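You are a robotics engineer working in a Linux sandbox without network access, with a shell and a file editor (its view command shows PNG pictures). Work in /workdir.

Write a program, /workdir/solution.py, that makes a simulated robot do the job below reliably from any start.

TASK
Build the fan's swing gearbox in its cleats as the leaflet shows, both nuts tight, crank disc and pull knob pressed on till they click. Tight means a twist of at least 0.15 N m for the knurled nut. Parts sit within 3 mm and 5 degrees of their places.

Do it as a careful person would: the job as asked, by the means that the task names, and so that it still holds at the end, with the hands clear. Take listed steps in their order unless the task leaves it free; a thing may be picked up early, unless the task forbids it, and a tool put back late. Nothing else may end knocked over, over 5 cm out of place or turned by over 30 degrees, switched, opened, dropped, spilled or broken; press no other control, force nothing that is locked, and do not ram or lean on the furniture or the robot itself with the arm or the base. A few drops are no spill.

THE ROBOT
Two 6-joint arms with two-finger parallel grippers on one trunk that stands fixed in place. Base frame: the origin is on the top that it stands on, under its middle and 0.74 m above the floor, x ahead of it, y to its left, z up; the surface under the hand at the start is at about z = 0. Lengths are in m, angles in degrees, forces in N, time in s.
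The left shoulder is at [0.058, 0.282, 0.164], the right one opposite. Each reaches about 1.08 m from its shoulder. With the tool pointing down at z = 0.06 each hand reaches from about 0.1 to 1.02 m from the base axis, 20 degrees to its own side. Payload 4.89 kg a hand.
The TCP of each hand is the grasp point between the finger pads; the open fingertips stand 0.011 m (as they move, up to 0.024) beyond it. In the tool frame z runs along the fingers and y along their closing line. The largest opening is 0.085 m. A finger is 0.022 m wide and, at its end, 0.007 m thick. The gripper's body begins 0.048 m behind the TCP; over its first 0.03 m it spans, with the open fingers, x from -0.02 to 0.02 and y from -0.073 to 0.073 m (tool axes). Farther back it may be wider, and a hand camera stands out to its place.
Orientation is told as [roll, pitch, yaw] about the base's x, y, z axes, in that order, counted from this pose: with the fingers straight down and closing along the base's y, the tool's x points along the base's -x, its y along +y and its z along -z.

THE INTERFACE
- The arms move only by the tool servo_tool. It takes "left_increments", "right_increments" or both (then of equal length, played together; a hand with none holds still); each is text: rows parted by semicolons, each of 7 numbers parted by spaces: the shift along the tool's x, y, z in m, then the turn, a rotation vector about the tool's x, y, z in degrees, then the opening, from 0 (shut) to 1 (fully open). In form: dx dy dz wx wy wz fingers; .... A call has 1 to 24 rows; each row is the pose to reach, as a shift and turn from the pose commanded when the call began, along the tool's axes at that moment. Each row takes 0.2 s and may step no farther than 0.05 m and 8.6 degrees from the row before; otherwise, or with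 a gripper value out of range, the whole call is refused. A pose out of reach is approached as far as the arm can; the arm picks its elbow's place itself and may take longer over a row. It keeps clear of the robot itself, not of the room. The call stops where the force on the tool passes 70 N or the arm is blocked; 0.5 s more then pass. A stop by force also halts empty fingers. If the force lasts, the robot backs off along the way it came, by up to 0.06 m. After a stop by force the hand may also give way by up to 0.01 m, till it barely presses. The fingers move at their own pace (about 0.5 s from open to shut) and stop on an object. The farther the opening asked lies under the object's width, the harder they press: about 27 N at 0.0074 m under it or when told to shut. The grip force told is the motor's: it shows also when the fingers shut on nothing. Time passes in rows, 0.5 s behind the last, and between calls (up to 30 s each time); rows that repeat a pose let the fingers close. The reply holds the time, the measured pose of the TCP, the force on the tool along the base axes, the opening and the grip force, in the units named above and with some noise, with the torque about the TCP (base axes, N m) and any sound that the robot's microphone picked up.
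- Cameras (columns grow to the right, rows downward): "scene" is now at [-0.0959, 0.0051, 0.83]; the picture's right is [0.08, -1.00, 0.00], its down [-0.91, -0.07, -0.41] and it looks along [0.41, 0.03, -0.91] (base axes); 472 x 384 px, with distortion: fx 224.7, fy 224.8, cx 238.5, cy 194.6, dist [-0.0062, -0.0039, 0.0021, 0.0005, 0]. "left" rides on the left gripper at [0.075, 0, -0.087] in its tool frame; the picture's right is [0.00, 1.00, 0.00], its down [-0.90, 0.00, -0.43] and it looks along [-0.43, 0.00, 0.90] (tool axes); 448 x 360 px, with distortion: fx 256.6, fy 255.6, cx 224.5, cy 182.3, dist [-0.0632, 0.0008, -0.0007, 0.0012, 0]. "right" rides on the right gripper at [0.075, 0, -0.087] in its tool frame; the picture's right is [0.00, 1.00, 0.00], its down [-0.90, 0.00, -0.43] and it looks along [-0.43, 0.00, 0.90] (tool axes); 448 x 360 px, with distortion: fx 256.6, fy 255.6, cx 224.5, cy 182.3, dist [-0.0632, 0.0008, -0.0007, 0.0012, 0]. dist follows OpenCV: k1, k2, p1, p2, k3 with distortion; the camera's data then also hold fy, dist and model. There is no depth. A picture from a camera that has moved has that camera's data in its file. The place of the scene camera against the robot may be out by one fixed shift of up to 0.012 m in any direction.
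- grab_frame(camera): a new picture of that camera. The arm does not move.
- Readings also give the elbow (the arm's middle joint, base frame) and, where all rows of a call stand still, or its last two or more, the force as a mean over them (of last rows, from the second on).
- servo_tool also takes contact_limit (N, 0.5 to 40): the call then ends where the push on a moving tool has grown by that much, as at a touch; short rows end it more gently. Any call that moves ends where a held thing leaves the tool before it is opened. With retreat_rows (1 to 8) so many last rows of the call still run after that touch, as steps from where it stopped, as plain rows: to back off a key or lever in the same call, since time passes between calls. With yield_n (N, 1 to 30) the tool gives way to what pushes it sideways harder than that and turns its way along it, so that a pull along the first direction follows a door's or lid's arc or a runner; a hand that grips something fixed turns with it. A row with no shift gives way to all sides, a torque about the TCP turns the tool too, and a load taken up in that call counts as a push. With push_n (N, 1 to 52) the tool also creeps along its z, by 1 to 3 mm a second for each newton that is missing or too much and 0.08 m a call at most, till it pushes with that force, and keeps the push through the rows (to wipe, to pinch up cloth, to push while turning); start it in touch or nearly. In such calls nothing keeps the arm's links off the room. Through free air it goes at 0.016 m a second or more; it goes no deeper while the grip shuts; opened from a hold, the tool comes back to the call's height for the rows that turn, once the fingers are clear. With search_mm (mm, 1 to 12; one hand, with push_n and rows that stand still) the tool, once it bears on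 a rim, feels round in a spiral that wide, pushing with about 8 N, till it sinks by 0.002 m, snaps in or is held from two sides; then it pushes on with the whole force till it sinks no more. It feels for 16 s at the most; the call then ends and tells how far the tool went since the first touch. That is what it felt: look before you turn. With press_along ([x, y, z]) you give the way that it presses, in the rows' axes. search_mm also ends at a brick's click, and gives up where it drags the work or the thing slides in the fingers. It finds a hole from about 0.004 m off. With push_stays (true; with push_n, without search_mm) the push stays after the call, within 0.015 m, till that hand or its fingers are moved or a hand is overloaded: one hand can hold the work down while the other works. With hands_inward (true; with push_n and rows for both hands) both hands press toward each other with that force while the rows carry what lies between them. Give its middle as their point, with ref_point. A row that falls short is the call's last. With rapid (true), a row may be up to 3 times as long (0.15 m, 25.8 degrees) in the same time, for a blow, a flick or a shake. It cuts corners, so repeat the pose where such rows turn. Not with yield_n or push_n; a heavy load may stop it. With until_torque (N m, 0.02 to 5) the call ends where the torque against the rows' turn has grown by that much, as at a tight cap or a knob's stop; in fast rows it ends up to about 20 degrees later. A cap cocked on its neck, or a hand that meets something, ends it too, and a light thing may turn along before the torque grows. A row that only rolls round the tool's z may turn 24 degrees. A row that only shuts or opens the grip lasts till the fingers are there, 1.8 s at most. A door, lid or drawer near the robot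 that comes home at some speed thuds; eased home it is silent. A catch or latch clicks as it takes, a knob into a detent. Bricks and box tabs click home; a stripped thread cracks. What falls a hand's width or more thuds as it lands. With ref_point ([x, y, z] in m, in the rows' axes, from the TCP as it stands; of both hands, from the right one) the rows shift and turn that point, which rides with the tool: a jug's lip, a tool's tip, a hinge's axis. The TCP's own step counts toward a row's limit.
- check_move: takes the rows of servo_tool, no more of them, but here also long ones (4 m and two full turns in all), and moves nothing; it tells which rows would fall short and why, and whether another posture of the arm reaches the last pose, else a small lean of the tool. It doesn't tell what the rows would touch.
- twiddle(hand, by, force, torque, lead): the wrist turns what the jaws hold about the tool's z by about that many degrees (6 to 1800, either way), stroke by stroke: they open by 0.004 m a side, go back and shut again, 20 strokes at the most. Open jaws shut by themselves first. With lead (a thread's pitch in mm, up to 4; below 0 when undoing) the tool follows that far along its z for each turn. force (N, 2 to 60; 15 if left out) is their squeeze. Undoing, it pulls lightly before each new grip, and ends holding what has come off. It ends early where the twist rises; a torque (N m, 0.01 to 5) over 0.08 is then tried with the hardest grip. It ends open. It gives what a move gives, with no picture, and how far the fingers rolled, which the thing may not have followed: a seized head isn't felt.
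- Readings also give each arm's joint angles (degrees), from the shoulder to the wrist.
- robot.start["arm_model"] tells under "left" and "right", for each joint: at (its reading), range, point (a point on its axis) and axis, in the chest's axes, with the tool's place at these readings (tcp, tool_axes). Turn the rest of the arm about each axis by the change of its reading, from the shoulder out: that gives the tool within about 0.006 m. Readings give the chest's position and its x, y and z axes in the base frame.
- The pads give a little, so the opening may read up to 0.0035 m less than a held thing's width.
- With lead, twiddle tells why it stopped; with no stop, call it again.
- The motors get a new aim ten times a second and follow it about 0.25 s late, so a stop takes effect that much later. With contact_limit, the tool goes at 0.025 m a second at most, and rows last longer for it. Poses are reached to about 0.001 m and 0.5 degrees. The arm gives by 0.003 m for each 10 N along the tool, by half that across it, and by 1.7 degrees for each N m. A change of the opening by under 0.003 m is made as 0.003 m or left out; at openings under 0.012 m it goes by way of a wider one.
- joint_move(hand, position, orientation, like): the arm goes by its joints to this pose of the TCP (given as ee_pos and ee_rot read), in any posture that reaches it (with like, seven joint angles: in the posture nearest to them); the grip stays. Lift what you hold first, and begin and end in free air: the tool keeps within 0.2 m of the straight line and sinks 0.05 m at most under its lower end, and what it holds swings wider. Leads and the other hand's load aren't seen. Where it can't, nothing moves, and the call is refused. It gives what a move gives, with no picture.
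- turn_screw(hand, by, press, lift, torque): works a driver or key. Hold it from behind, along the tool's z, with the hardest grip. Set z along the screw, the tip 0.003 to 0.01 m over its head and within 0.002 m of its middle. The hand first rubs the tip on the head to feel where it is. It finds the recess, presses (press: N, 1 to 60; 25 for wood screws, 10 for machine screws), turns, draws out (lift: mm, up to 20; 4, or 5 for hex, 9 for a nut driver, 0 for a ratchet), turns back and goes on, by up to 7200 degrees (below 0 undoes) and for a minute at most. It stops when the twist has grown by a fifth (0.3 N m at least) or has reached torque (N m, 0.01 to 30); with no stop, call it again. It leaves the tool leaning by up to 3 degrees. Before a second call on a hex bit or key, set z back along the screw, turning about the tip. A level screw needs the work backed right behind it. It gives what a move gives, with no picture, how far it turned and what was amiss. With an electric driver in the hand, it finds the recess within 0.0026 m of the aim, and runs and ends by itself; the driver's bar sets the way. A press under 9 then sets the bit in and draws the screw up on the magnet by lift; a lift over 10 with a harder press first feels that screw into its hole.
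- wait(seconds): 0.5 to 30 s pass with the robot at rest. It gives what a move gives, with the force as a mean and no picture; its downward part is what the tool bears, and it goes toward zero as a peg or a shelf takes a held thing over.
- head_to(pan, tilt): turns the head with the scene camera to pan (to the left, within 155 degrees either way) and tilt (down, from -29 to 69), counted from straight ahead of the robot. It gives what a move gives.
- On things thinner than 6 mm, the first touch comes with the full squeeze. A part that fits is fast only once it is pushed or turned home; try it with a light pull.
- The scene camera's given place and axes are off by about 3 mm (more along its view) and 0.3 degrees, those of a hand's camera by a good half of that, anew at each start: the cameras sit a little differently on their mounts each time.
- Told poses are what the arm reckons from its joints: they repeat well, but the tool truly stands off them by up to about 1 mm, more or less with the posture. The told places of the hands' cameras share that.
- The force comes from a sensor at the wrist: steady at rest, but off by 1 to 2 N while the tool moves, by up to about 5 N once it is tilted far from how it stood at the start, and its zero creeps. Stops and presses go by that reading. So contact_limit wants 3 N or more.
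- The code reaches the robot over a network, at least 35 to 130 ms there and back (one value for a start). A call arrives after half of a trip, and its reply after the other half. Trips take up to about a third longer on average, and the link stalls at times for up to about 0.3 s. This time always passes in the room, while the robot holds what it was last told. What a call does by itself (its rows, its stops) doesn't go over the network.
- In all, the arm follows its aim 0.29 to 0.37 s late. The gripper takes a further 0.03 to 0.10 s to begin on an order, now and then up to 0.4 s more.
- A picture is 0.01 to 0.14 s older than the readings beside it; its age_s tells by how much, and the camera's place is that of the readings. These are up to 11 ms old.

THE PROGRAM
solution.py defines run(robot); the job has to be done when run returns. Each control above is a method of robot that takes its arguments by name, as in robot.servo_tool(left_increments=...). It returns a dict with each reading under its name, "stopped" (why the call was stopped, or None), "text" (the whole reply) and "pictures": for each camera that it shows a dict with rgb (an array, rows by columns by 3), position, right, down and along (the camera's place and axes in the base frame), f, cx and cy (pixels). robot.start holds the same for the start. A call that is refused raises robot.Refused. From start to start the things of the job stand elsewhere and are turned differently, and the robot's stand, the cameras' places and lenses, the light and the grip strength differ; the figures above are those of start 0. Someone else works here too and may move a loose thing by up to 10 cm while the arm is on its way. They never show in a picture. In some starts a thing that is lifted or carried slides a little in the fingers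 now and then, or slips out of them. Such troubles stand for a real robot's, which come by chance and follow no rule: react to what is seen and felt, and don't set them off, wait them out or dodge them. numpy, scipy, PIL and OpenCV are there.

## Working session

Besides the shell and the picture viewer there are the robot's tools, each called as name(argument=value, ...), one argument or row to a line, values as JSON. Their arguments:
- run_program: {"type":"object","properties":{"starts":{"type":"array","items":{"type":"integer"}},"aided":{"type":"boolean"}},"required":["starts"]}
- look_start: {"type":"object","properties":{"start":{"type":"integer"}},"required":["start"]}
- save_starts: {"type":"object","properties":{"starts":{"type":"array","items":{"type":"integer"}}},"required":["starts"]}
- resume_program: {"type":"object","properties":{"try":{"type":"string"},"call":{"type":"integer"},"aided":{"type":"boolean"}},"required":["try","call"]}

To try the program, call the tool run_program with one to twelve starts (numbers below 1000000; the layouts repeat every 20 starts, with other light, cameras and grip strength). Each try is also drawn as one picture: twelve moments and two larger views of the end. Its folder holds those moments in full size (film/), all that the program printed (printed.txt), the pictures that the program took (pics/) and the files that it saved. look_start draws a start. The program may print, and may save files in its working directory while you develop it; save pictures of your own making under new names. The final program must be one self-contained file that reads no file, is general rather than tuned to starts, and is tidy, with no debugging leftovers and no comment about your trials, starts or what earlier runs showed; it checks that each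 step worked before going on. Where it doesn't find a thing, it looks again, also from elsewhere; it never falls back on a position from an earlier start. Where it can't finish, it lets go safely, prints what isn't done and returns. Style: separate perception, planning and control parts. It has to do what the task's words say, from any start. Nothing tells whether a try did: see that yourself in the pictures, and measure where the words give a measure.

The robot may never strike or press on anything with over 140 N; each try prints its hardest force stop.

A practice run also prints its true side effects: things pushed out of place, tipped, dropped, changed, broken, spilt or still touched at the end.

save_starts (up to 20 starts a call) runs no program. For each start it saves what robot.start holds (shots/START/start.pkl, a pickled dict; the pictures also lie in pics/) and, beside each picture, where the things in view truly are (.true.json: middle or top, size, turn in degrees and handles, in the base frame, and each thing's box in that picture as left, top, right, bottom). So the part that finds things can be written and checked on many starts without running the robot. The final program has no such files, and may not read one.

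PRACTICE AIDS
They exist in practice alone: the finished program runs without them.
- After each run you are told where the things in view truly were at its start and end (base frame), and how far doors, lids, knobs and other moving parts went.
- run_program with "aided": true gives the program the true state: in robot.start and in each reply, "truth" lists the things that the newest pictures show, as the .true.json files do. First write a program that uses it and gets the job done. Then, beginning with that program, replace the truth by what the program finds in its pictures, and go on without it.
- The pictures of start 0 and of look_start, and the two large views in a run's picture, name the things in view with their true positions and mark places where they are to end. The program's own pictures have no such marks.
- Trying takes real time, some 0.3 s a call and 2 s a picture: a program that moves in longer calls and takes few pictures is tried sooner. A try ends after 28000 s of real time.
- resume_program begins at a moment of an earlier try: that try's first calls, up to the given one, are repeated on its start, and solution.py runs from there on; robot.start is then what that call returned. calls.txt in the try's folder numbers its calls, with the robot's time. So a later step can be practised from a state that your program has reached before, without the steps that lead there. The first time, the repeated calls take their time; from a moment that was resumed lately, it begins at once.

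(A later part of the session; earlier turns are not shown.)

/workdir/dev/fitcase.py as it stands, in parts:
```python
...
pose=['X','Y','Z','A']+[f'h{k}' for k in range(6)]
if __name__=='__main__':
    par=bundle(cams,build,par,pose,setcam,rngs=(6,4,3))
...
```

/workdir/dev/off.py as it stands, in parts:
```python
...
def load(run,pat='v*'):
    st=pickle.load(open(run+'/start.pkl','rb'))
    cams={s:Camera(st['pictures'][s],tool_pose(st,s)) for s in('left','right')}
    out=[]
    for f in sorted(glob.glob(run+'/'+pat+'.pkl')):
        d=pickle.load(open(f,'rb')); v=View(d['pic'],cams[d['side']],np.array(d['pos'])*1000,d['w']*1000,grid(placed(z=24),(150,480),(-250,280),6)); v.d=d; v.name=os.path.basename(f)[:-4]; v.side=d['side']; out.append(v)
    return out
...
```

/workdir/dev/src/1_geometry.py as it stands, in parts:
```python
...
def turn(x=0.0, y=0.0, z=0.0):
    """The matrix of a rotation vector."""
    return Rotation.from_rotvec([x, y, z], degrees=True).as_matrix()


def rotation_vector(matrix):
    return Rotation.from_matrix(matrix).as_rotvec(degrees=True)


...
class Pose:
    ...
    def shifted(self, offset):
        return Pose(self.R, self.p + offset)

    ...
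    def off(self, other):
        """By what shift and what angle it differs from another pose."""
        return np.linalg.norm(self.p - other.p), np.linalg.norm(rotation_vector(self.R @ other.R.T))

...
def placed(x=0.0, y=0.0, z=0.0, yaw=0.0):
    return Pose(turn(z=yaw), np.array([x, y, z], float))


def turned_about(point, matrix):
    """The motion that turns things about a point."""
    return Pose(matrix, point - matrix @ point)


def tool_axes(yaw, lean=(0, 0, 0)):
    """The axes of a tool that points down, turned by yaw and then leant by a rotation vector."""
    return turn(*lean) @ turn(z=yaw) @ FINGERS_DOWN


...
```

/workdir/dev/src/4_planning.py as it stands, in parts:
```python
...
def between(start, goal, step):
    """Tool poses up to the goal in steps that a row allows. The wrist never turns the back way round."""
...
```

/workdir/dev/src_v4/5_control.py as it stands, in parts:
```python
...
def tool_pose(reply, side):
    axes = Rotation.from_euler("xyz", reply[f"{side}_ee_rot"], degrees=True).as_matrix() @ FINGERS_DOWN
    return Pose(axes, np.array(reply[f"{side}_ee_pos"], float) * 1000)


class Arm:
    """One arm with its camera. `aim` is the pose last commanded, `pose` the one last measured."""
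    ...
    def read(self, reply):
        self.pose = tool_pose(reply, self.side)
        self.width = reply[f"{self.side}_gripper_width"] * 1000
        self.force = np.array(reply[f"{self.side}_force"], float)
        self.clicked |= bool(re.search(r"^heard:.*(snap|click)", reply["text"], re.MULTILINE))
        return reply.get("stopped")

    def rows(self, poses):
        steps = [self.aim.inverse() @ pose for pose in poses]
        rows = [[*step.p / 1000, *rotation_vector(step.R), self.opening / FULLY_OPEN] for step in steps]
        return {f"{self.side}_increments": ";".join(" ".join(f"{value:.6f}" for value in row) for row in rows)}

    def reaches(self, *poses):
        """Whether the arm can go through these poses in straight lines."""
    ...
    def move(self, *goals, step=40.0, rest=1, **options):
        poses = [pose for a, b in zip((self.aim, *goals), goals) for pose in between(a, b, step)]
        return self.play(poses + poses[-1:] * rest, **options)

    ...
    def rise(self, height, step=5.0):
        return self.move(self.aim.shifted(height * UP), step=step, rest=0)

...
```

```bash
cd /workdir && echo == 2; tail -14 runs/024_start2/log.txt | cut -c1-190; echo == 4; tail -12 runs/024_start4/log.txt | cut -c1-190; echo == 8;  tail -12 runs/024_start8/log.txt | cut -c1-190; echo == 9; grep -A12 "INJECTED topple" runs/024_start9/log.txt | cut -c1-190; grep -h "INJECTED\|press_on_top" runs/024_start*/log.txt | cut -c11-60 | sort | uniq -c | awk '{$1=$1; printf "%s; ", $0}'
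```

```text
== 2
1072 v148 confirm pull knob 3 [ 216.7 -170.2   23.7] yaw 0.0 tilt 0.0 e0.77 c0.83 b1.00 TRUE [217, -170] z24 yaw -90 tilt 0
1084 v150   load d [-0.3 -0.1  0. ] [ 0.1 -0.   0. ] e0.61 est [ 217.  -170.5   23.8] yaw 0.0 tilt 0.1  TRUE [217, -170] z24 yaw -90 tilt 0
1087 v150 take True pull knob yaw 0 -> 0 lean 0 -> 0 hold [ 0.  0. 44.] w 18.7 call 665
1087 v151   slid True 0.00 m0.57 est [ 216.9 -170.2   50.9] yaw 0.0 tilt 0.1  TRUE [217, -170] z51 yaw -90 tilt 0
1089 v152   slid True 0.00 m0.59 est [241.5  25.6  91.3] yaw 0.0 tilt 0.2  TRUE [242, 26] z92 yaw -90 tilt 0
1095 v152   descend False foot [-10.   -0.3  47.1] F [-0.4 -1.7  1.4]
1099 v152 INJECTED nopress False
1108 v155 misfit pull knob [ 0.2 -0.3  1.6] 0.4deg e0.66 c0.64 case [-1.1  0.5] 0.5  TRUE [242, 26] z71 yaw -90 tilt 0
1118 v155 press_on_top False call 689
1126 v155 press_on_top False call 694
1135 v155 press_on_top False call 699
1138 v155 worm shaft, bearing block, bearing block, large crank gear, pinion spindle, worm wheel, clutch ring, cover, knurled nut, knurled nut, crank disc, Stopped: the pull knob could not b
Not done: pull knob.

== 4
 343 v067    >> servo_tool 303 ['stops so far: 9']
 346 v068    >> servo_tool 306 ['stops so far: 9']
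 346 v069 confirm bearing block 3 [206.9 149.9  23.9] yaw 90.0 tilt 0.0 e0.85 c0.75 b0.94 TRUE [207, 150] z24 yaw -90 tilt 0
 348 v069    >> servo_tool 310 ['stops so far: 9']
 350 v069    >> servo_tool 312 ['the left forearm leant on something, up to 20 N', 'stops so far: 10', 'stopped in row 8 (left hand): the arm was blocked (forearm on something outside); the 
 350 v069 take False bearing block yaw 0 -> -90 lean 30 -> 60 hold [ 5.1  0.  28.7] w 34.8 call 312
 350 v069 put_aside None call 312
 352 v069    >> servo_tool 314 ['the left forearm leant on something, up to 42 N', 'hardest press of base, trunk or arm so far: 41 N', 'stops so far: 11', 'stopped in row 3 (left hand): the 
 355 v069    >> servo_tool 316 ['hardest press of base, trunk or arm so far: 41 N', 'stops so far: 11']
 355 v069 worm shaft, bearing block, Stopped: the bearing block would not go on.
Not done: bearing block, large crank gear, pinion spindle, worm wheel, clutch ring, cover, knurled nut, knurled nut, crank disc, pull knob.

== 8
 136 v024 take True worm shaft yaw 90 -> 90 lean 0 -> 0 hold [ 0.   0.  16.8] w 72.0 call 104
 139 v024 INJECTED worm shaft 63
 139 v024 lower False call 106
 142 v024 put_aside None call 109
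 150 v027 misfit worm shaft None case [ 0.2 -0. ] 0.0  TRUE [238, 62] z19 yaw -156 tilt 67
 161 v031 misfit worm shaft None case [ 0.2 -0. ] 0.0  TRUE [238, 62] z19 yaw -156 tilt 67
 176 v036 discover {'shaft0': [253, 54]} gone []
 185 v039 confirm worm shaft 3 [238.8  61.5  25.8] yaw 42.4 tilt 7.4 e0.70 c0.72 b0.76 TRUE [238, 62] z19 yaw -156 tilt 67
 204 v042 confirm worm shaft 3 [238.4  61.5  25.9] yaw 42.5 tilt 7.4 e0.64 c0.70 b0.69 TRUE [238, 62] z19 yaw -156 tilt 67
 212 v042 Stopped: the worm shaft cannot be taken where it lies.
Not done: worm shaft, bearing block, bearing block, large crank gear, pinion spindle, worm wheel, clutch ring, cover, knurled nut, knurled nut, crank disc, pull knob.

== 9
 374 v071 INJECTED topple large crank gear 110
 392 v076 discover {'gear3': [347, 105, 116]} gone []
 406 v079 confirm large crank gear 3 [346.4 105.1  47.1] yaw -93.3 tilt 116.5 e0.73 c0.82 b0.96 TRUE [345, 85] z5 yaw -180 tilt 115
 423 v080 take False large crank gear yaw 87 -> -90 lean 45 -> 72 hold [-20.9  -0.   27.1] w 26.4 call 336
 423 v080 put_aside None call 336
 423 v080 rearrange None call 336
 434 v083 confirm large crank gear 3 [346.2 105.2  47.1] yaw -94.2 tilt 116.5 e0.71 c0.82 b0.97 TRUE [345, 85] z5 yaw 179 tilt 115
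 452 v084 take False large crank gear yaw 86 -> -90 lean 45 -> 72 hold [-20.9  -0.   27.1] w 25.7 call 357
 452 v084 put_aside None call 357
 452 v084 rearrange None call 357
 463 v087 confirm large crank gear 3 [345.9 105.4  47.1] yaw -96.1 tilt 116.5 e0.74 c0.79 b0.97 TRUE [344, 85] z5 yaw 177 tilt 115
 481 v088 take False large crank gear yaw 84 -> -90 lean 45 -> 72 hold [-20.9   0.   27.1] w 25.7 call 378
 481 v088 put_aside None call 378
3 INJECTED at worm shaft; 1 INJECTED bind (400.0, 0.0); 1 INJECTED crank disc 26; 1 INJECTED crank disc 64; 1 INJECTED crank disc 7; 4 INJECTED nopress False; 4 INJECTED nothing 0; 1 INJECTED nothing 9; 1 INJECTED topple bearing block 90; 2 INJECTED topple crank disc 60; 1 INJECTED topple large crank gear 110; 1 INJECTED topple pinion spindle 90; 1 INJECTED worm shaft 15; 1 INJECTED worm shaft 18; 1 INJECTED worm shaft 22; 1 INJECTED worm shaft 49; 1 INJECTED worm shaft 51; 1 INJECTED worm shaft 63; 1 press_on_top False call 1057; 1 press_on_top False call 1062; 1 press_on_top False call 1079; 1 press_on_top False call 689; 1 press_on_top False call 694; 1 press_on_top False call 699; 1 press_on_top True call 1565; 1 press_on_top True call 999; 
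```

```bash
cd /workdir && grep -n "leant\|blocked" runs/024_start4/log.txt | head -3 | cut -c1-420; grep -l "leant\|blocked" runs/02*/log.txt; grep -B6 -m1 "leant" runs/024_start4/log.txt | cut -c1-150; n=$(grep -m1 "leant" runs/024_start4/log.txt | awk '{print $5}'); grep -E "^ *($((n-1))|$n)\b" runs/024_start4/calls.txt | cut -c1-200; ls runs/024_start4/film
```

```text
22: 225 v042    >> servo_tool 177 ['the left forearm leant on something, up to 19 N', 'stops so far: 1', 'stopped in row 8 (left hand): the arm was blocked (forearm on something outside); the commanded pose is now the measured one']
31: 238 v045    >> servo_tool 192 ['the left forearm leant on something, up to 18 N', 'stops so far: 2', 'stopped in row 8 (left hand): the arm was blocked (forearm on something outside); the commanded pose is now the measured one']
40: 253 v048    >> servo_tool 207 ['the left forearm leant on something, up to 20 N', 'stops so far: 3', 'stopped in row 8 (left hand): the arm was blocked (forearm on something outside); the commanded pose is now the measured one']
runs/022_start12/log.txt
runs/022_start14/log.txt
runs/022_start5/log.txt
runs/022_start9/log.txt
runs/024_start4/log.txt
 190 v035   slid True 0.00 m0.80 est [262.2 150.1  50.8] yaw 90.0 tilt 0.0  TRUE [262, 150] z51 yaw -90 tilt 0
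 192 v036   slid True 0.25 m0.77 est [260.4  -3.3  64.4] yaw 90.0 tilt 0.0  TRUE [260, -3] z65 yaw -90 tilt 0
 198 v036   descend False foot [-31.2  18.9  23.5] F [0.8 1.1 2.8]
 212 v039 misfit bearing block [ 0.1 -0.2  0.4] 0.6deg e0.77 c0.83 case [0.1 0.1] 0.0  TRUE [261, -4] z47 yaw -90 tilt 0
 212 v039 built bearing block call 163
 220 v042 confirm bearing block 3 [207.  150.1  23.9] yaw 90.1 tilt 0.0 e0.85 c0.75 b0.94 TRUE [207, 150] z24 yaw -90 tilt 0
 225 v042    >> servo_tool 177 ['the left forearm leant on something, up to 19 N', 'stops so far: 1', 'stopped in row 8 (left hand): the arm was block
176 222.4 s check_move
177 224.6 s servo_tool
00_0s.png
01_18s.png
02_43s.png
03_67s.png
04_87s.png
05_113s.png
06_135s.png
07_175s.png
08_209s.png
09_248s.png
10_306s.png
11_355s.png
```

```bash
cd /workdir && grep -h -m1 -A3 "leant\|blocked" runs/022_start{12,14,5,9}/log.txt | cut -c1-250; python - <<'E'
import cv2,numpy as np
a=[cv2.imread('/workdir/runs/024_start4/film/'+f) for f in('09_248s.png','11_355s.png')]; print([x.shape for x in a]); h=min(x.shape[0] for x in a)
cv2.imwrite('/tmp/a.png',np.hstack([cv2.resize(x,None,fx=520/x.shape[0],fy=520/x.shape[0]) for x in a]))
E
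```

```text
 255 v044    >> servo_tool 189 ['the left wrist leant on something, up to 32 N', 'stops so far: 1', 'stopped in row 10 (left hand): the arm was blocked; the commanded pose is now the measured one']
 255 v044 inject: no way
 255 v044 INJECTED bearing block -60
 255 v045   slid True 0.00 m0.69 est [390.9  84.7  96.4] yaw 89.7 tilt 51.4  TRUE [395, 84] z93 yaw -90 tilt 51
--
 960 v139    >> servo_tool 872 ['the right wrist leant on something, up to 13 N']
 962 v139 INJECTED knurled nut -60
 962 v139 lower False call 874
 966 v139 put_aside None call 877
--
1980 v341    >> servo_tool 2119 ['the right forearm leant on something, up to 8 N']
1982 v341    >> servo_tool 2120 ['the right forearm leant on something, up to 9 N']
1985 v341    >> servo_tool 2121 ['the right forearm leant on something, up to 8 N']
1989 v341 rearrange None call 2124
--
 435 v081    >> servo_tool 342 ['the left wrist leant on something, up to 26 N', 'stops so far: 1', 'stopped in row 18 (left hand): the arm was blocked (hand on something outside); the commanded pose is now the measured one']
 435 v081 set_down False call 342
 437 v081    >> servo_tool 344 ['the left wrist leant on something, up to 8 N', 'heard: thud', 'stops so far: 1']
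 439 v081    >> servo_tool 345 ['stops so far: 1']
[(400, 640, 3), (400, 640, 3)]
```

View /tmp/a.png

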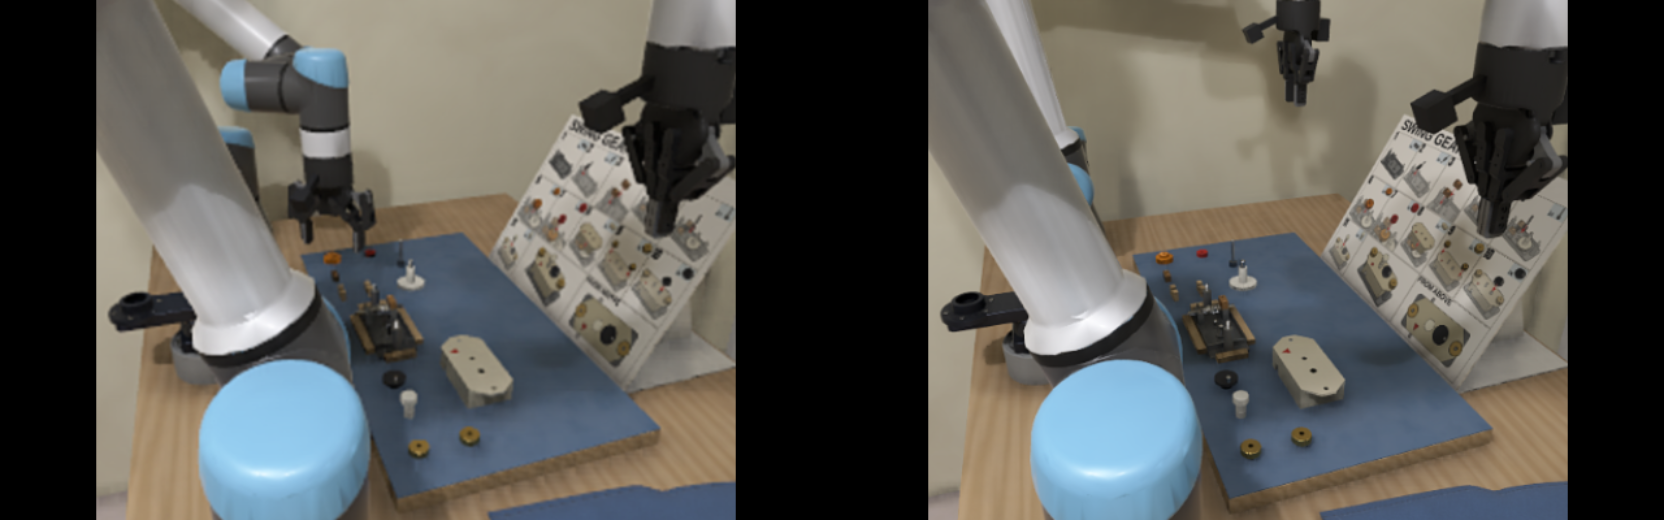

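```bash
cd /workdir && cat > solution.py <<'E'
import cv2, numpy as np
def run(robot):
    s=robot.start
    for k in s:
        if k.startswith('left') and k!='left_ft_torque': print(k,s[k])
    ims=[]
    for pan,tilt in((100,15),(150,15),(-150,15)):
        robot.head_to(pan=pan,tilt=tilt); ims.append(robot.grab_frame(camera='scene')['pictures']['scene']['rgb'][...,::-1])
    cv2.imwrite('around.png',np.hstack(ims))
E
```

```text
(no output)
```

resume_program(
  try="024_start4",
  call=177,
  aided=true,
)

```text
start 4: the program crashed; ended at 225 s after 1 calls; force stops 0; side effects: none; picture: runs/025_start4/film.png
truly, at the start (base frame, m): worm shaft middle [0.227, 0.085, 0.039], turned -90.0 degrees; bearing block middle [0.207, 0.15, 0.03], turned -90.0 degrees; bearing block middle [0.262, 0.15, 0.03], turned -90.0 degrees; large crank gear middle [0.322, 0.09, 0.047], turned -90.0 degrees; pinion spindle middle [0.327, 0.16, 0.05], turned -90.0 degrees; worm wheel middle [0.217, 0.22, 0.032], turned -90.0 degrees; clutch ring middle [0.287, 0.22, 0.028], turned -90.0 degrees; gearbox cover middle [0.317, -0.185, 0.039], turned -90.0 degrees; knurled nut middle [0.207, -0.285, 0.031], turned -90.0 degrees; knurled nut middle [0.267, -0.285, 0.031], turned -90.0 degrees; crank disc middle [0.217, -0.16, 0.035], turned -90.0 degrees; pull knob middle [0.217, -0.22, 0.04], turned -90.0 degrees; leaflet middle [0.597, -0.035, 0.133], turned -90.0 degrees; blue job board middle [0.327, -0.035, 0.02], turned -90.0 degrees; gear case middle [0.242, -0.035, 0.05], turned -90.0 degrees
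truly, at the end (base frame, m): worm shaft middle [0.242, -0.004, 0.044], turned -90.0 degrees; bearing block middle [0.207, 0.15, 0.03], turned -90.0 degrees; bearing block middle [0.261, -0.004, 0.053], turned -90.0 degrees; large crank gear middle [0.322, 0.09, 0.047], turned -90.0 degrees; pinion spindle middle [0.327, 0.16, 0.05], turned -90.0 degrees; worm wheel middle [0.217, 0.22, 0.032], turned -90.0 degrees; clutch ring middle [0.287, 0.22, 0.028], turned -90.0 degrees; gearbox cover middle [0.317, -0.185, 0.039], turned -90.0 degrees; knurled nut middle [0.207, -0.285, 0.031], turned -90.0 degrees; knurled nut middle [0.267, -0.285, 0.031], turned -90.0 degrees; crank disc middle [0.217, -0.16, 0.035], turned -90.0 degrees; pull knob middle [0.217, -0.22, 0.04], turned -90.0 degrees; gear case middle [0.242, -0.035, 0.05], turned -90.0 degrees; blue job board middle [0.327, -0.035, 0.02], turned -90.0 degrees; blue work shorts middle [0.49, -0.547, 0.004], its own corners (two of the hem, then the upper outer ends) [[0.254, -0.363, 0.002], [0.253, -0.374, 0.008], [0.731, -0.492, 0.007], [0.731, -0.488, -0.002]], the middle of its top edge [0.73, -0.687, 0.0], 53% lying open; leaflet middle [0.597, -0.035, 0.133], turned -90.0 degrees
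left_ee_pos [0.201, 0.1502, 0.1126]
left_ee_rot [-6.0, -17.8, 19.3]
left_force [0.0, 0.3, -0.6]
left_gripper_width 0.0348
left_grip_force 0.1
left_joint angles [47.9, -23.4, 0.0, 150.1, 139.4, 103.8, 64.7]
left_elbow [-0.0591, 0.5411, 0.5537]
left joints allow a turn about the tool's z of [240.0, -110.0]
Traceback (most recent call last):
  File "solution.py", line 8, in run
    robot.head_to(pan=pan,tilt=tilt); ims.append(robot.grab_frame(camera='scene')['pictures']['scene']['rgb'][...,::-1])
    ~~~~~~~~~~~~~^^^^^^^^^^^^^^^^^^^
Refused: no such method
```

```bash
cd /workdir && cat > /tmp/ik.py <<'E'
exec(open('/workdir/dev/off.py').read())
from scipy.optimize import least_squares
st=pickle.load(open('runs/024_start4/start.pkl','rb'))
if len(sys.argv)>1: print(st['arm_model']['left'],st['chest position'])
E
python /tmp/ik.py 1; grep -B8 -m1 "leant" runs/022_start5/log.txt | cut -c1-170 | grep -v slid
```

```text
{'at': [0.95, 6.19, 0.0, 92.42, 98.63, 89.98, 0.97], 'range': [[-170.0, 170.0], [-95.0, 112.0], [0.0, 0.0], [2.0, 164.0], [-66.0, 273.0], [-170.0, 170.0], [-175.0, 175.0]], 'point': [[0.06, 0.42, 0.0], [0.0577, 0.282, 0.0], [0.0577, 0.282, 0.0], [0.1057, 0.4122, 0.4226], [0.4932, 0.4058, 0.3639], [0.4911, 0.2788, 0.3639], [0.5911, 0.2771, 0.264]], 'axis': [[0.0, 0.0, -1.0], [0.0167, 0.9999, 0.0], [0.0, 0.0, 0.0], [0.0167, 0.9999, 0.0], [-0.0167, -0.9999, 0.0], [0.9999, -0.0167, 0.0005], [-0.0005, 0.0003, 1.0]], 'slides': [False, False, False, False, False, False, False], 'tcp': [0.5912, 0.2771, 0.1219], 'tool_axes': [[-1.0, -0.0003, -0.0005], [-0.0003, 1.0, -0.0003], [0.0005, -0.0003, -1.0]]} [0.0001, -0.0, 0.1639]
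1904 v324 lower False call 2042
1908 v324 put_aside None call 2045
1917 v327 misfit pull knob None case [0.6 0.8] 0.2  TRUE [174, -147] z20 yaw -118 tilt 81
1929 v331 misfit pull knob None case [0.4 0.9] 0.2  TRUE [174, -147] z20 yaw -118 tilt 81
1944 v336 discover {'knob11': [172, -132, 82]} gone []
1954 v339 confirm pull knob 3 [ 172.5 -131.9   30.1] yaw -85.0 tilt 81.5 e0.68 c0.84 b0.98 TRUE [174, -147] z20 yaw -118 tilt 81
1973 v341   load d [0.2 0.1 0. ] [-0.2  0.  -0.1] e0.76 est [ 172.7 -132.1   30.2] yaw -85.1 tilt 81.6  TRUE [174, -147] z20 yaw -119 tilt 82
1976 v341 take True pull knob yaw 95 -> 45 lean 8 -> 74 hold [-23.1   0.   26.6] w 18.7 call 2117
1980 v341    >> servo_tool 2119 ['the right forearm leant on something, up to 8 N']
```

```bash
cd /workdir && cat > /tmp/ik.py <<'E'
exec(open('/workdir/dev/off.py').read())
from scipy.optimize import least_squares
st=pickle.load(open('runs/024_start4/start.pkl','rb')); C=np.array(st['chest position'])*1000
def fk(side,q):
    m=st['arm_model'][side]; M=placed(*C); P=[]
    for a,p,x,v in zip(m['at'],m['point'],m['axis'],q):
        P.append(M(np.array(p)*1000)); M=M@turned_about(np.array(p)*1000,turn(*np.array(x)*(v-a)))
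    return M@Pose(np.array(m['tool_axes']).T,np.array(m['tcp'])*1000),np.array(P)
def ik(side,T):
    q=np.array(st['arm_model'][side]['at'],float); T0=fk(side,q)[0]
    for G in between(Pose(Rotation.from_matrix(T0.R).as_matrix(),T0.p),T,150)[1::3]+[T]:
        r=least_squares(lambda q:np.r_[(f:=fk(side,q)[0]).p-G.p,3*rotation_vector(f.R@G.R.T)],q,method='lm' if 0 else 'trf',max_nfev=25); q=r.x
    return q,fk(side,q)[1],r.cost
def tp(pos,rot): return tool_pose({'a_ee_pos':pos,'a_ee_rot':rot},'a')
if __name__=='__main__':
    q,P,c=ik('left',tp([0.201,0.1502,0.1126],[-6.0,-17.8,19.3])); print('hit',q,P[3:6].round().tolist(),c)
    for run in('runs/021_start4','runs/021_start5','runs/021_start1'):
      if not os.path.exists(run): run=run.replace('021','020')
      for side in('left','right'):
        D=[d for d in (pickle.load(open(f,'rb')) for f in sorted(glob.glob(run+'/v*.pkl'))) if d['side']==side]
        D.sort(key=lambda d:np.hypot(*(tp(d['pos'],d['rot'])([0,0,-242])[:2]-[60,420*(1 if side=='left' else -1)])))
        for d in D[:6:2]:
            q,P,c=ik(side,tp(d['pos'],d['rot'])); print(run[-7:],side,np.round(np.array(d['pos'])*1000),np.round(d['rot']),'q',q.round(),'elbow,w1,w2',P[3:6].round().astype(int).tolist(),'%.0f'%c)
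E
python /tmp/ik.py
```

```text
hit [ 47.99 -23.38  -0.   150.08 139.41 103.89  64.8 ] [[-58.0, 541.0, 554.0], [152.0, 307.0, 320.0], [58.0, 222.0, 320.0]] 5.557607798375313e-06
_start4 left [213. 221.  86.] [-0. -0.  0.] q [ 20. -33.  -0. 152. 120.  90.  20.] elbow,w1,w2 [[-158, 492, 522], [162, 375, 328], [118, 256, 328]] 0
_start4 left [217. 220.  99.] [-0.  0. 50.] q [ 20. -33.   0. 150. 117.  90.  70.] elbow,w1,w2 [[-162, 494, 519], [166, 374, 341], [122, 254, 341]] 0
_start4 left [217. 220. 100.] [-0.  0.  0.] q [ 20. -33.   0. 150. 117.  90.  20.] elbow,w1,w2 [[-162, 494, 519], [166, 374, 342], [123, 254, 342]] 0
_start4 right [ 207. -285.  100.] [ 0. -0. 50.] q [ -0. -53.  -0. 154. 102.  90. -50.] elbow,w1,w2 [[-278, -412, 422], [106, -413, 342], [106, -286, 342]] 0
_start4 right [ 268. -285.   78.] [ 0. -0. -0.] q [  0. -33.  -0. 154. 121.  90.   1.] elbow,w1,w2 [[-169, -414, 522], [167, -412, 320], [166, -285, 320]] 0
_start4 right [ 268. -284.  114.] [ 0. -0. -0.] q [  1. -37.  -0. 149. 113.  90.   1.] elbow,w1,w2 [[-195, -416, 504], [168, -412, 355], [166, -285, 355]] 0
_start5 left [236. 270. 101.] [-0.  0. 50.] q [  5. -41.  -0. 152. 111.  90.  55.] elbow,w1,w2 [[-217, 436, 486], [147, 406, 343], [136, 279, 343]] 0
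_start5 left [236. 270. 101.] [ -0.   0. -50.] q [  5. -40.  -0. 152. 111.  90. -45.] elbow,w1,w2 [[-214, 437, 488], [148, 405, 343], [137, 279, 343]] 0
_start5 left [237. 266.  77.] [ -0.   0. -90.] q [  6. -36.   0. 155. 118.  90. -83.] elbow,w1,w2 [[-190, 441, 507], [153, 403, 320], [138, 276, 320]] 0
_start5 right [ 157. -234.  100.] [  0.   0. -50.] q [ 23. -48.   0. 154. 106.  90.  73.] elbow,w1,w2 [[-234, -535, 448], [114, -390, 342], [65, -273, 342]] 0
_start5 right [ 216. -235.  101.] [ 0. -0.  0.] q [ 16. -37.  -0. 151. 114.  90.  16.] elbow,w1,w2 [[-189, -484, 502], [155, -385, 343], [120, -263, 343]] 0
_start5 right [ 216. -235.  101.] [  0.   0. -50.] q [ 16. -37.  -0. 151. 114.  90.  66.] elbow,w1,w2 [[-188, -483, 503], [156, -385, 343], [121, -263, 343]] 0
_start1 left [257. 312.  96.] [ 0. -0. -0.] q [ -8. -43.   0. 153. 111.  90.  -8.] elbow,w1,w2 [[-224, 373, 477], [139, 424, 338], [157, 298, 338]] 0
_start1 left [257. 312.  96.] [ -0.  -0. -50.] q [ -8. -43.   0. 153. 111.  90. -58.] elbow,w1,w2 [[-223, 372, 477], [139, 424, 338], [158, 299, 338]] 0
_start1 left [257. 313.  55.] [-0.  0. 88.] q [ -8. -36.   0. 159. 122.  90.  80.] elbow,w1,w2 [[-188, 377, 507], [140, 425, 297], [158, 299, 297]] 0
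_start1 right [ 300. -221.  310.] [-0. 15.  0.] q [ 12. -21.   0. 110.  74.  87.  11.] elbow,w1,w2 [[-90, -444, 561], [294, -364, 569], [268, -240, 569]] 0
_start1 right [305. -95. 192.] [ 7.  4. 60.] q [ 31.  -8.   0. 119. 104.  86. -29.] elbow,w1,w2 [[8, -443, 585], [321, -255, 443], [255, -146, 443]] 0
_start1 right [316.  -5. 192.] [-0.  8. -0.] q [ 40.   3.  -0. 108. 106.  85.  40.] elbow,w1,w2 [[75, -399, 588], [354, -166, 443], [273, -68, 443]] 0
```

```bash
cd /workdir && cat dev/src/[1-5]*.py > solution.py && cat >> solution.py <<'E'

def run(robot):
    a=Arm(robot,'left'); a.rise(120,step=20); a.move(Pose(tool_axes(0),np.array([380,200,300.]))); ims=[]
    for lean,yaw in(((70,0,0),90),((55,45,0),125)):
        g=Pose(tool_axes(yaw,lean),np.array([330,380,330.]))
        if a.reaches(g): a.move(g); ims.append(robot.grab_frame(camera='left')['pictures']['left']['rgb'][::-1,::-1,::-1])
    if ims: cv2.imwrite('around.png',np.hstack(ims))
    a.move(Pose(tool_axes(0),np.array([380,200,300.])))
    for y,z in((220,110),(150,110),(80,110),(150,200)):
        a.move(Pose(tool_axes(0),np.array([260,y,z*1.])))
        for x in range(240,90,-10):
            r=robot.servo_tool(**a.rows([a.aim.shifted([x-a.aim.p[0],0,0])]*2)); a.read(r); a.aim=a.pose
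            if 'leant' in r['text'] or r.get('stopped'): break
        print(y,z,x,r['left_elbow'],[l for l in r['text'].split('\n') if 'leant' in l or 'stopped' in l or 'short' in l])
        a.move(Pose(tool_axes(0),np.array([260,y,z*1.])))
E
```

```text
(no output)
```

resume_program(
  try="024_start4",
  call=169,
  aided=true,
)

```text
start 4: the program ran to its end; ended at 292 s after 58 calls; force stops 0; side effects: none; picture: runs/026_start4/film.png
truly, at the start (base frame, m): worm shaft middle [0.227, 0.085, 0.039], turned -90.0 degrees; bearing block middle [0.207, 0.15, 0.03], turned -90.0 degrees; bearing block middle [0.262, 0.15, 0.03], turned -90.0 degrees; large crank gear middle [0.322, 0.09, 0.047], turned -90.0 degrees; pinion spindle middle [0.327, 0.16, 0.05], turned -90.0 degrees; worm wheel middle [0.217, 0.22, 0.032], turned -90.0 degrees; clutch ring middle [0.287, 0.22, 0.028], turned -90.0 degrees; gearbox cover middle [0.317, -0.185, 0.039], turned -90.0 degrees; knurled nut middle [0.207, -0.285, 0.031], turned -90.0 degrees; knurled nut middle [0.267, -0.285, 0.031], turned -90.0 degrees; crank disc middle [0.217, -0.16, 0.035], turned -90.0 degrees; pull knob middle [0.217, -0.22, 0.04], turned -90.0 degrees; leaflet middle [0.597, -0.035, 0.133], turned -90.0 degrees; blue job board middle [0.327, -0.035, 0.02], turned -90.0 degrees; gear case middle [0.242, -0.035, 0.05], turned -90.0 degrees
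truly, at the end (base frame, m): worm shaft middle [0.242, -0.004, 0.044], turned -90.0 degrees; bearing block middle [0.207, 0.15, 0.03], turned -90.0 degrees; bearing block middle [0.261, -0.004, 0.053], turned -90.0 degrees; large crank gear middle [0.322, 0.09, 0.047], turned -90.0 degrees; pinion spindle middle [0.327, 0.16, 0.05], turned -90.0 degrees; worm wheel middle [0.217, 0.22, 0.032], turned -90.0 degrees; clutch ring middle [0.287, 0.22, 0.028], turned -90.0 degrees; gearbox cover middle [0.317, -0.185, 0.039], turned -90.0 degrees; knurled nut middle [0.207, -0.285, 0.031], turned -90.0 degrees; knurled nut middle [0.267, -0.285, 0.031], turned -90.0 degrees; crank disc middle [0.217, -0.16, 0.035], turned -90.0 degrees; pull knob middle [0.217, -0.22, 0.04], turned -90.0 degrees; gear case middle [0.242, -0.035, 0.05], turned -90.0 degrees; blue job board middle [0.327, -0.035, 0.02], turned -90.0 degrees; blue work shorts middle [0.49, -0.547, 0.004], its own corners (two of the hem, then the upper outer ends) [[0.254, -0.363, 0.002], [0.253, -0.374, 0.008], [0.731, -0.492, 0.007], [0.731, -0.488, -0.002]], the middle of its top edge [0.73, -0.687, 0.0], 53% lying open; leaflet middle [0.597, -0.035, 0.133], turned -90.0 degrees
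220 110 150 [-0.2098, 0.5472, 0.4669] ['the left forearm leant on something, up to 82 N', 'stopped in row 2 (left hand): the arm was blocked (forearm on something outside); the commanded pose is now the measured one']
150 110 150 [-0.066, 0.5341, 0.5541] ['the left forearm leant on something, up to 33 N', 'stopped in row 2 (left hand): the arm was blocked (forearm on something outside); the commanded pose is now the measured one']
80 110 100 [0.0011, 0.5091, 0.575] []
150 200 190 [-0.1131, 0.543, 0.532] ['the left forearm leant on something, up to 31 N', 'stopped in row 2 (left hand): the arm was blocked (forearm on something outside); the commanded pose is now the measured one']
```

```bash
cd /workdir && ls runs/026_start4/*.png && python -c "
import cv2,numpy as np
a=cv2.imread('runs/026_start4/around.png'); b=cv2.imread('runs/024_start4/pics/000_scene.png') if __import__('os').path.exists('runs/024_start4/pics/000_scene.png') else cv2.imread('start0/pics/000_scene.png')
cv2.imwrite('/tmp/a.png',np.hstack([a,b[:360]]))"
```

```text
runs/026_start4/around.png
runs/026_start4/film.png
```

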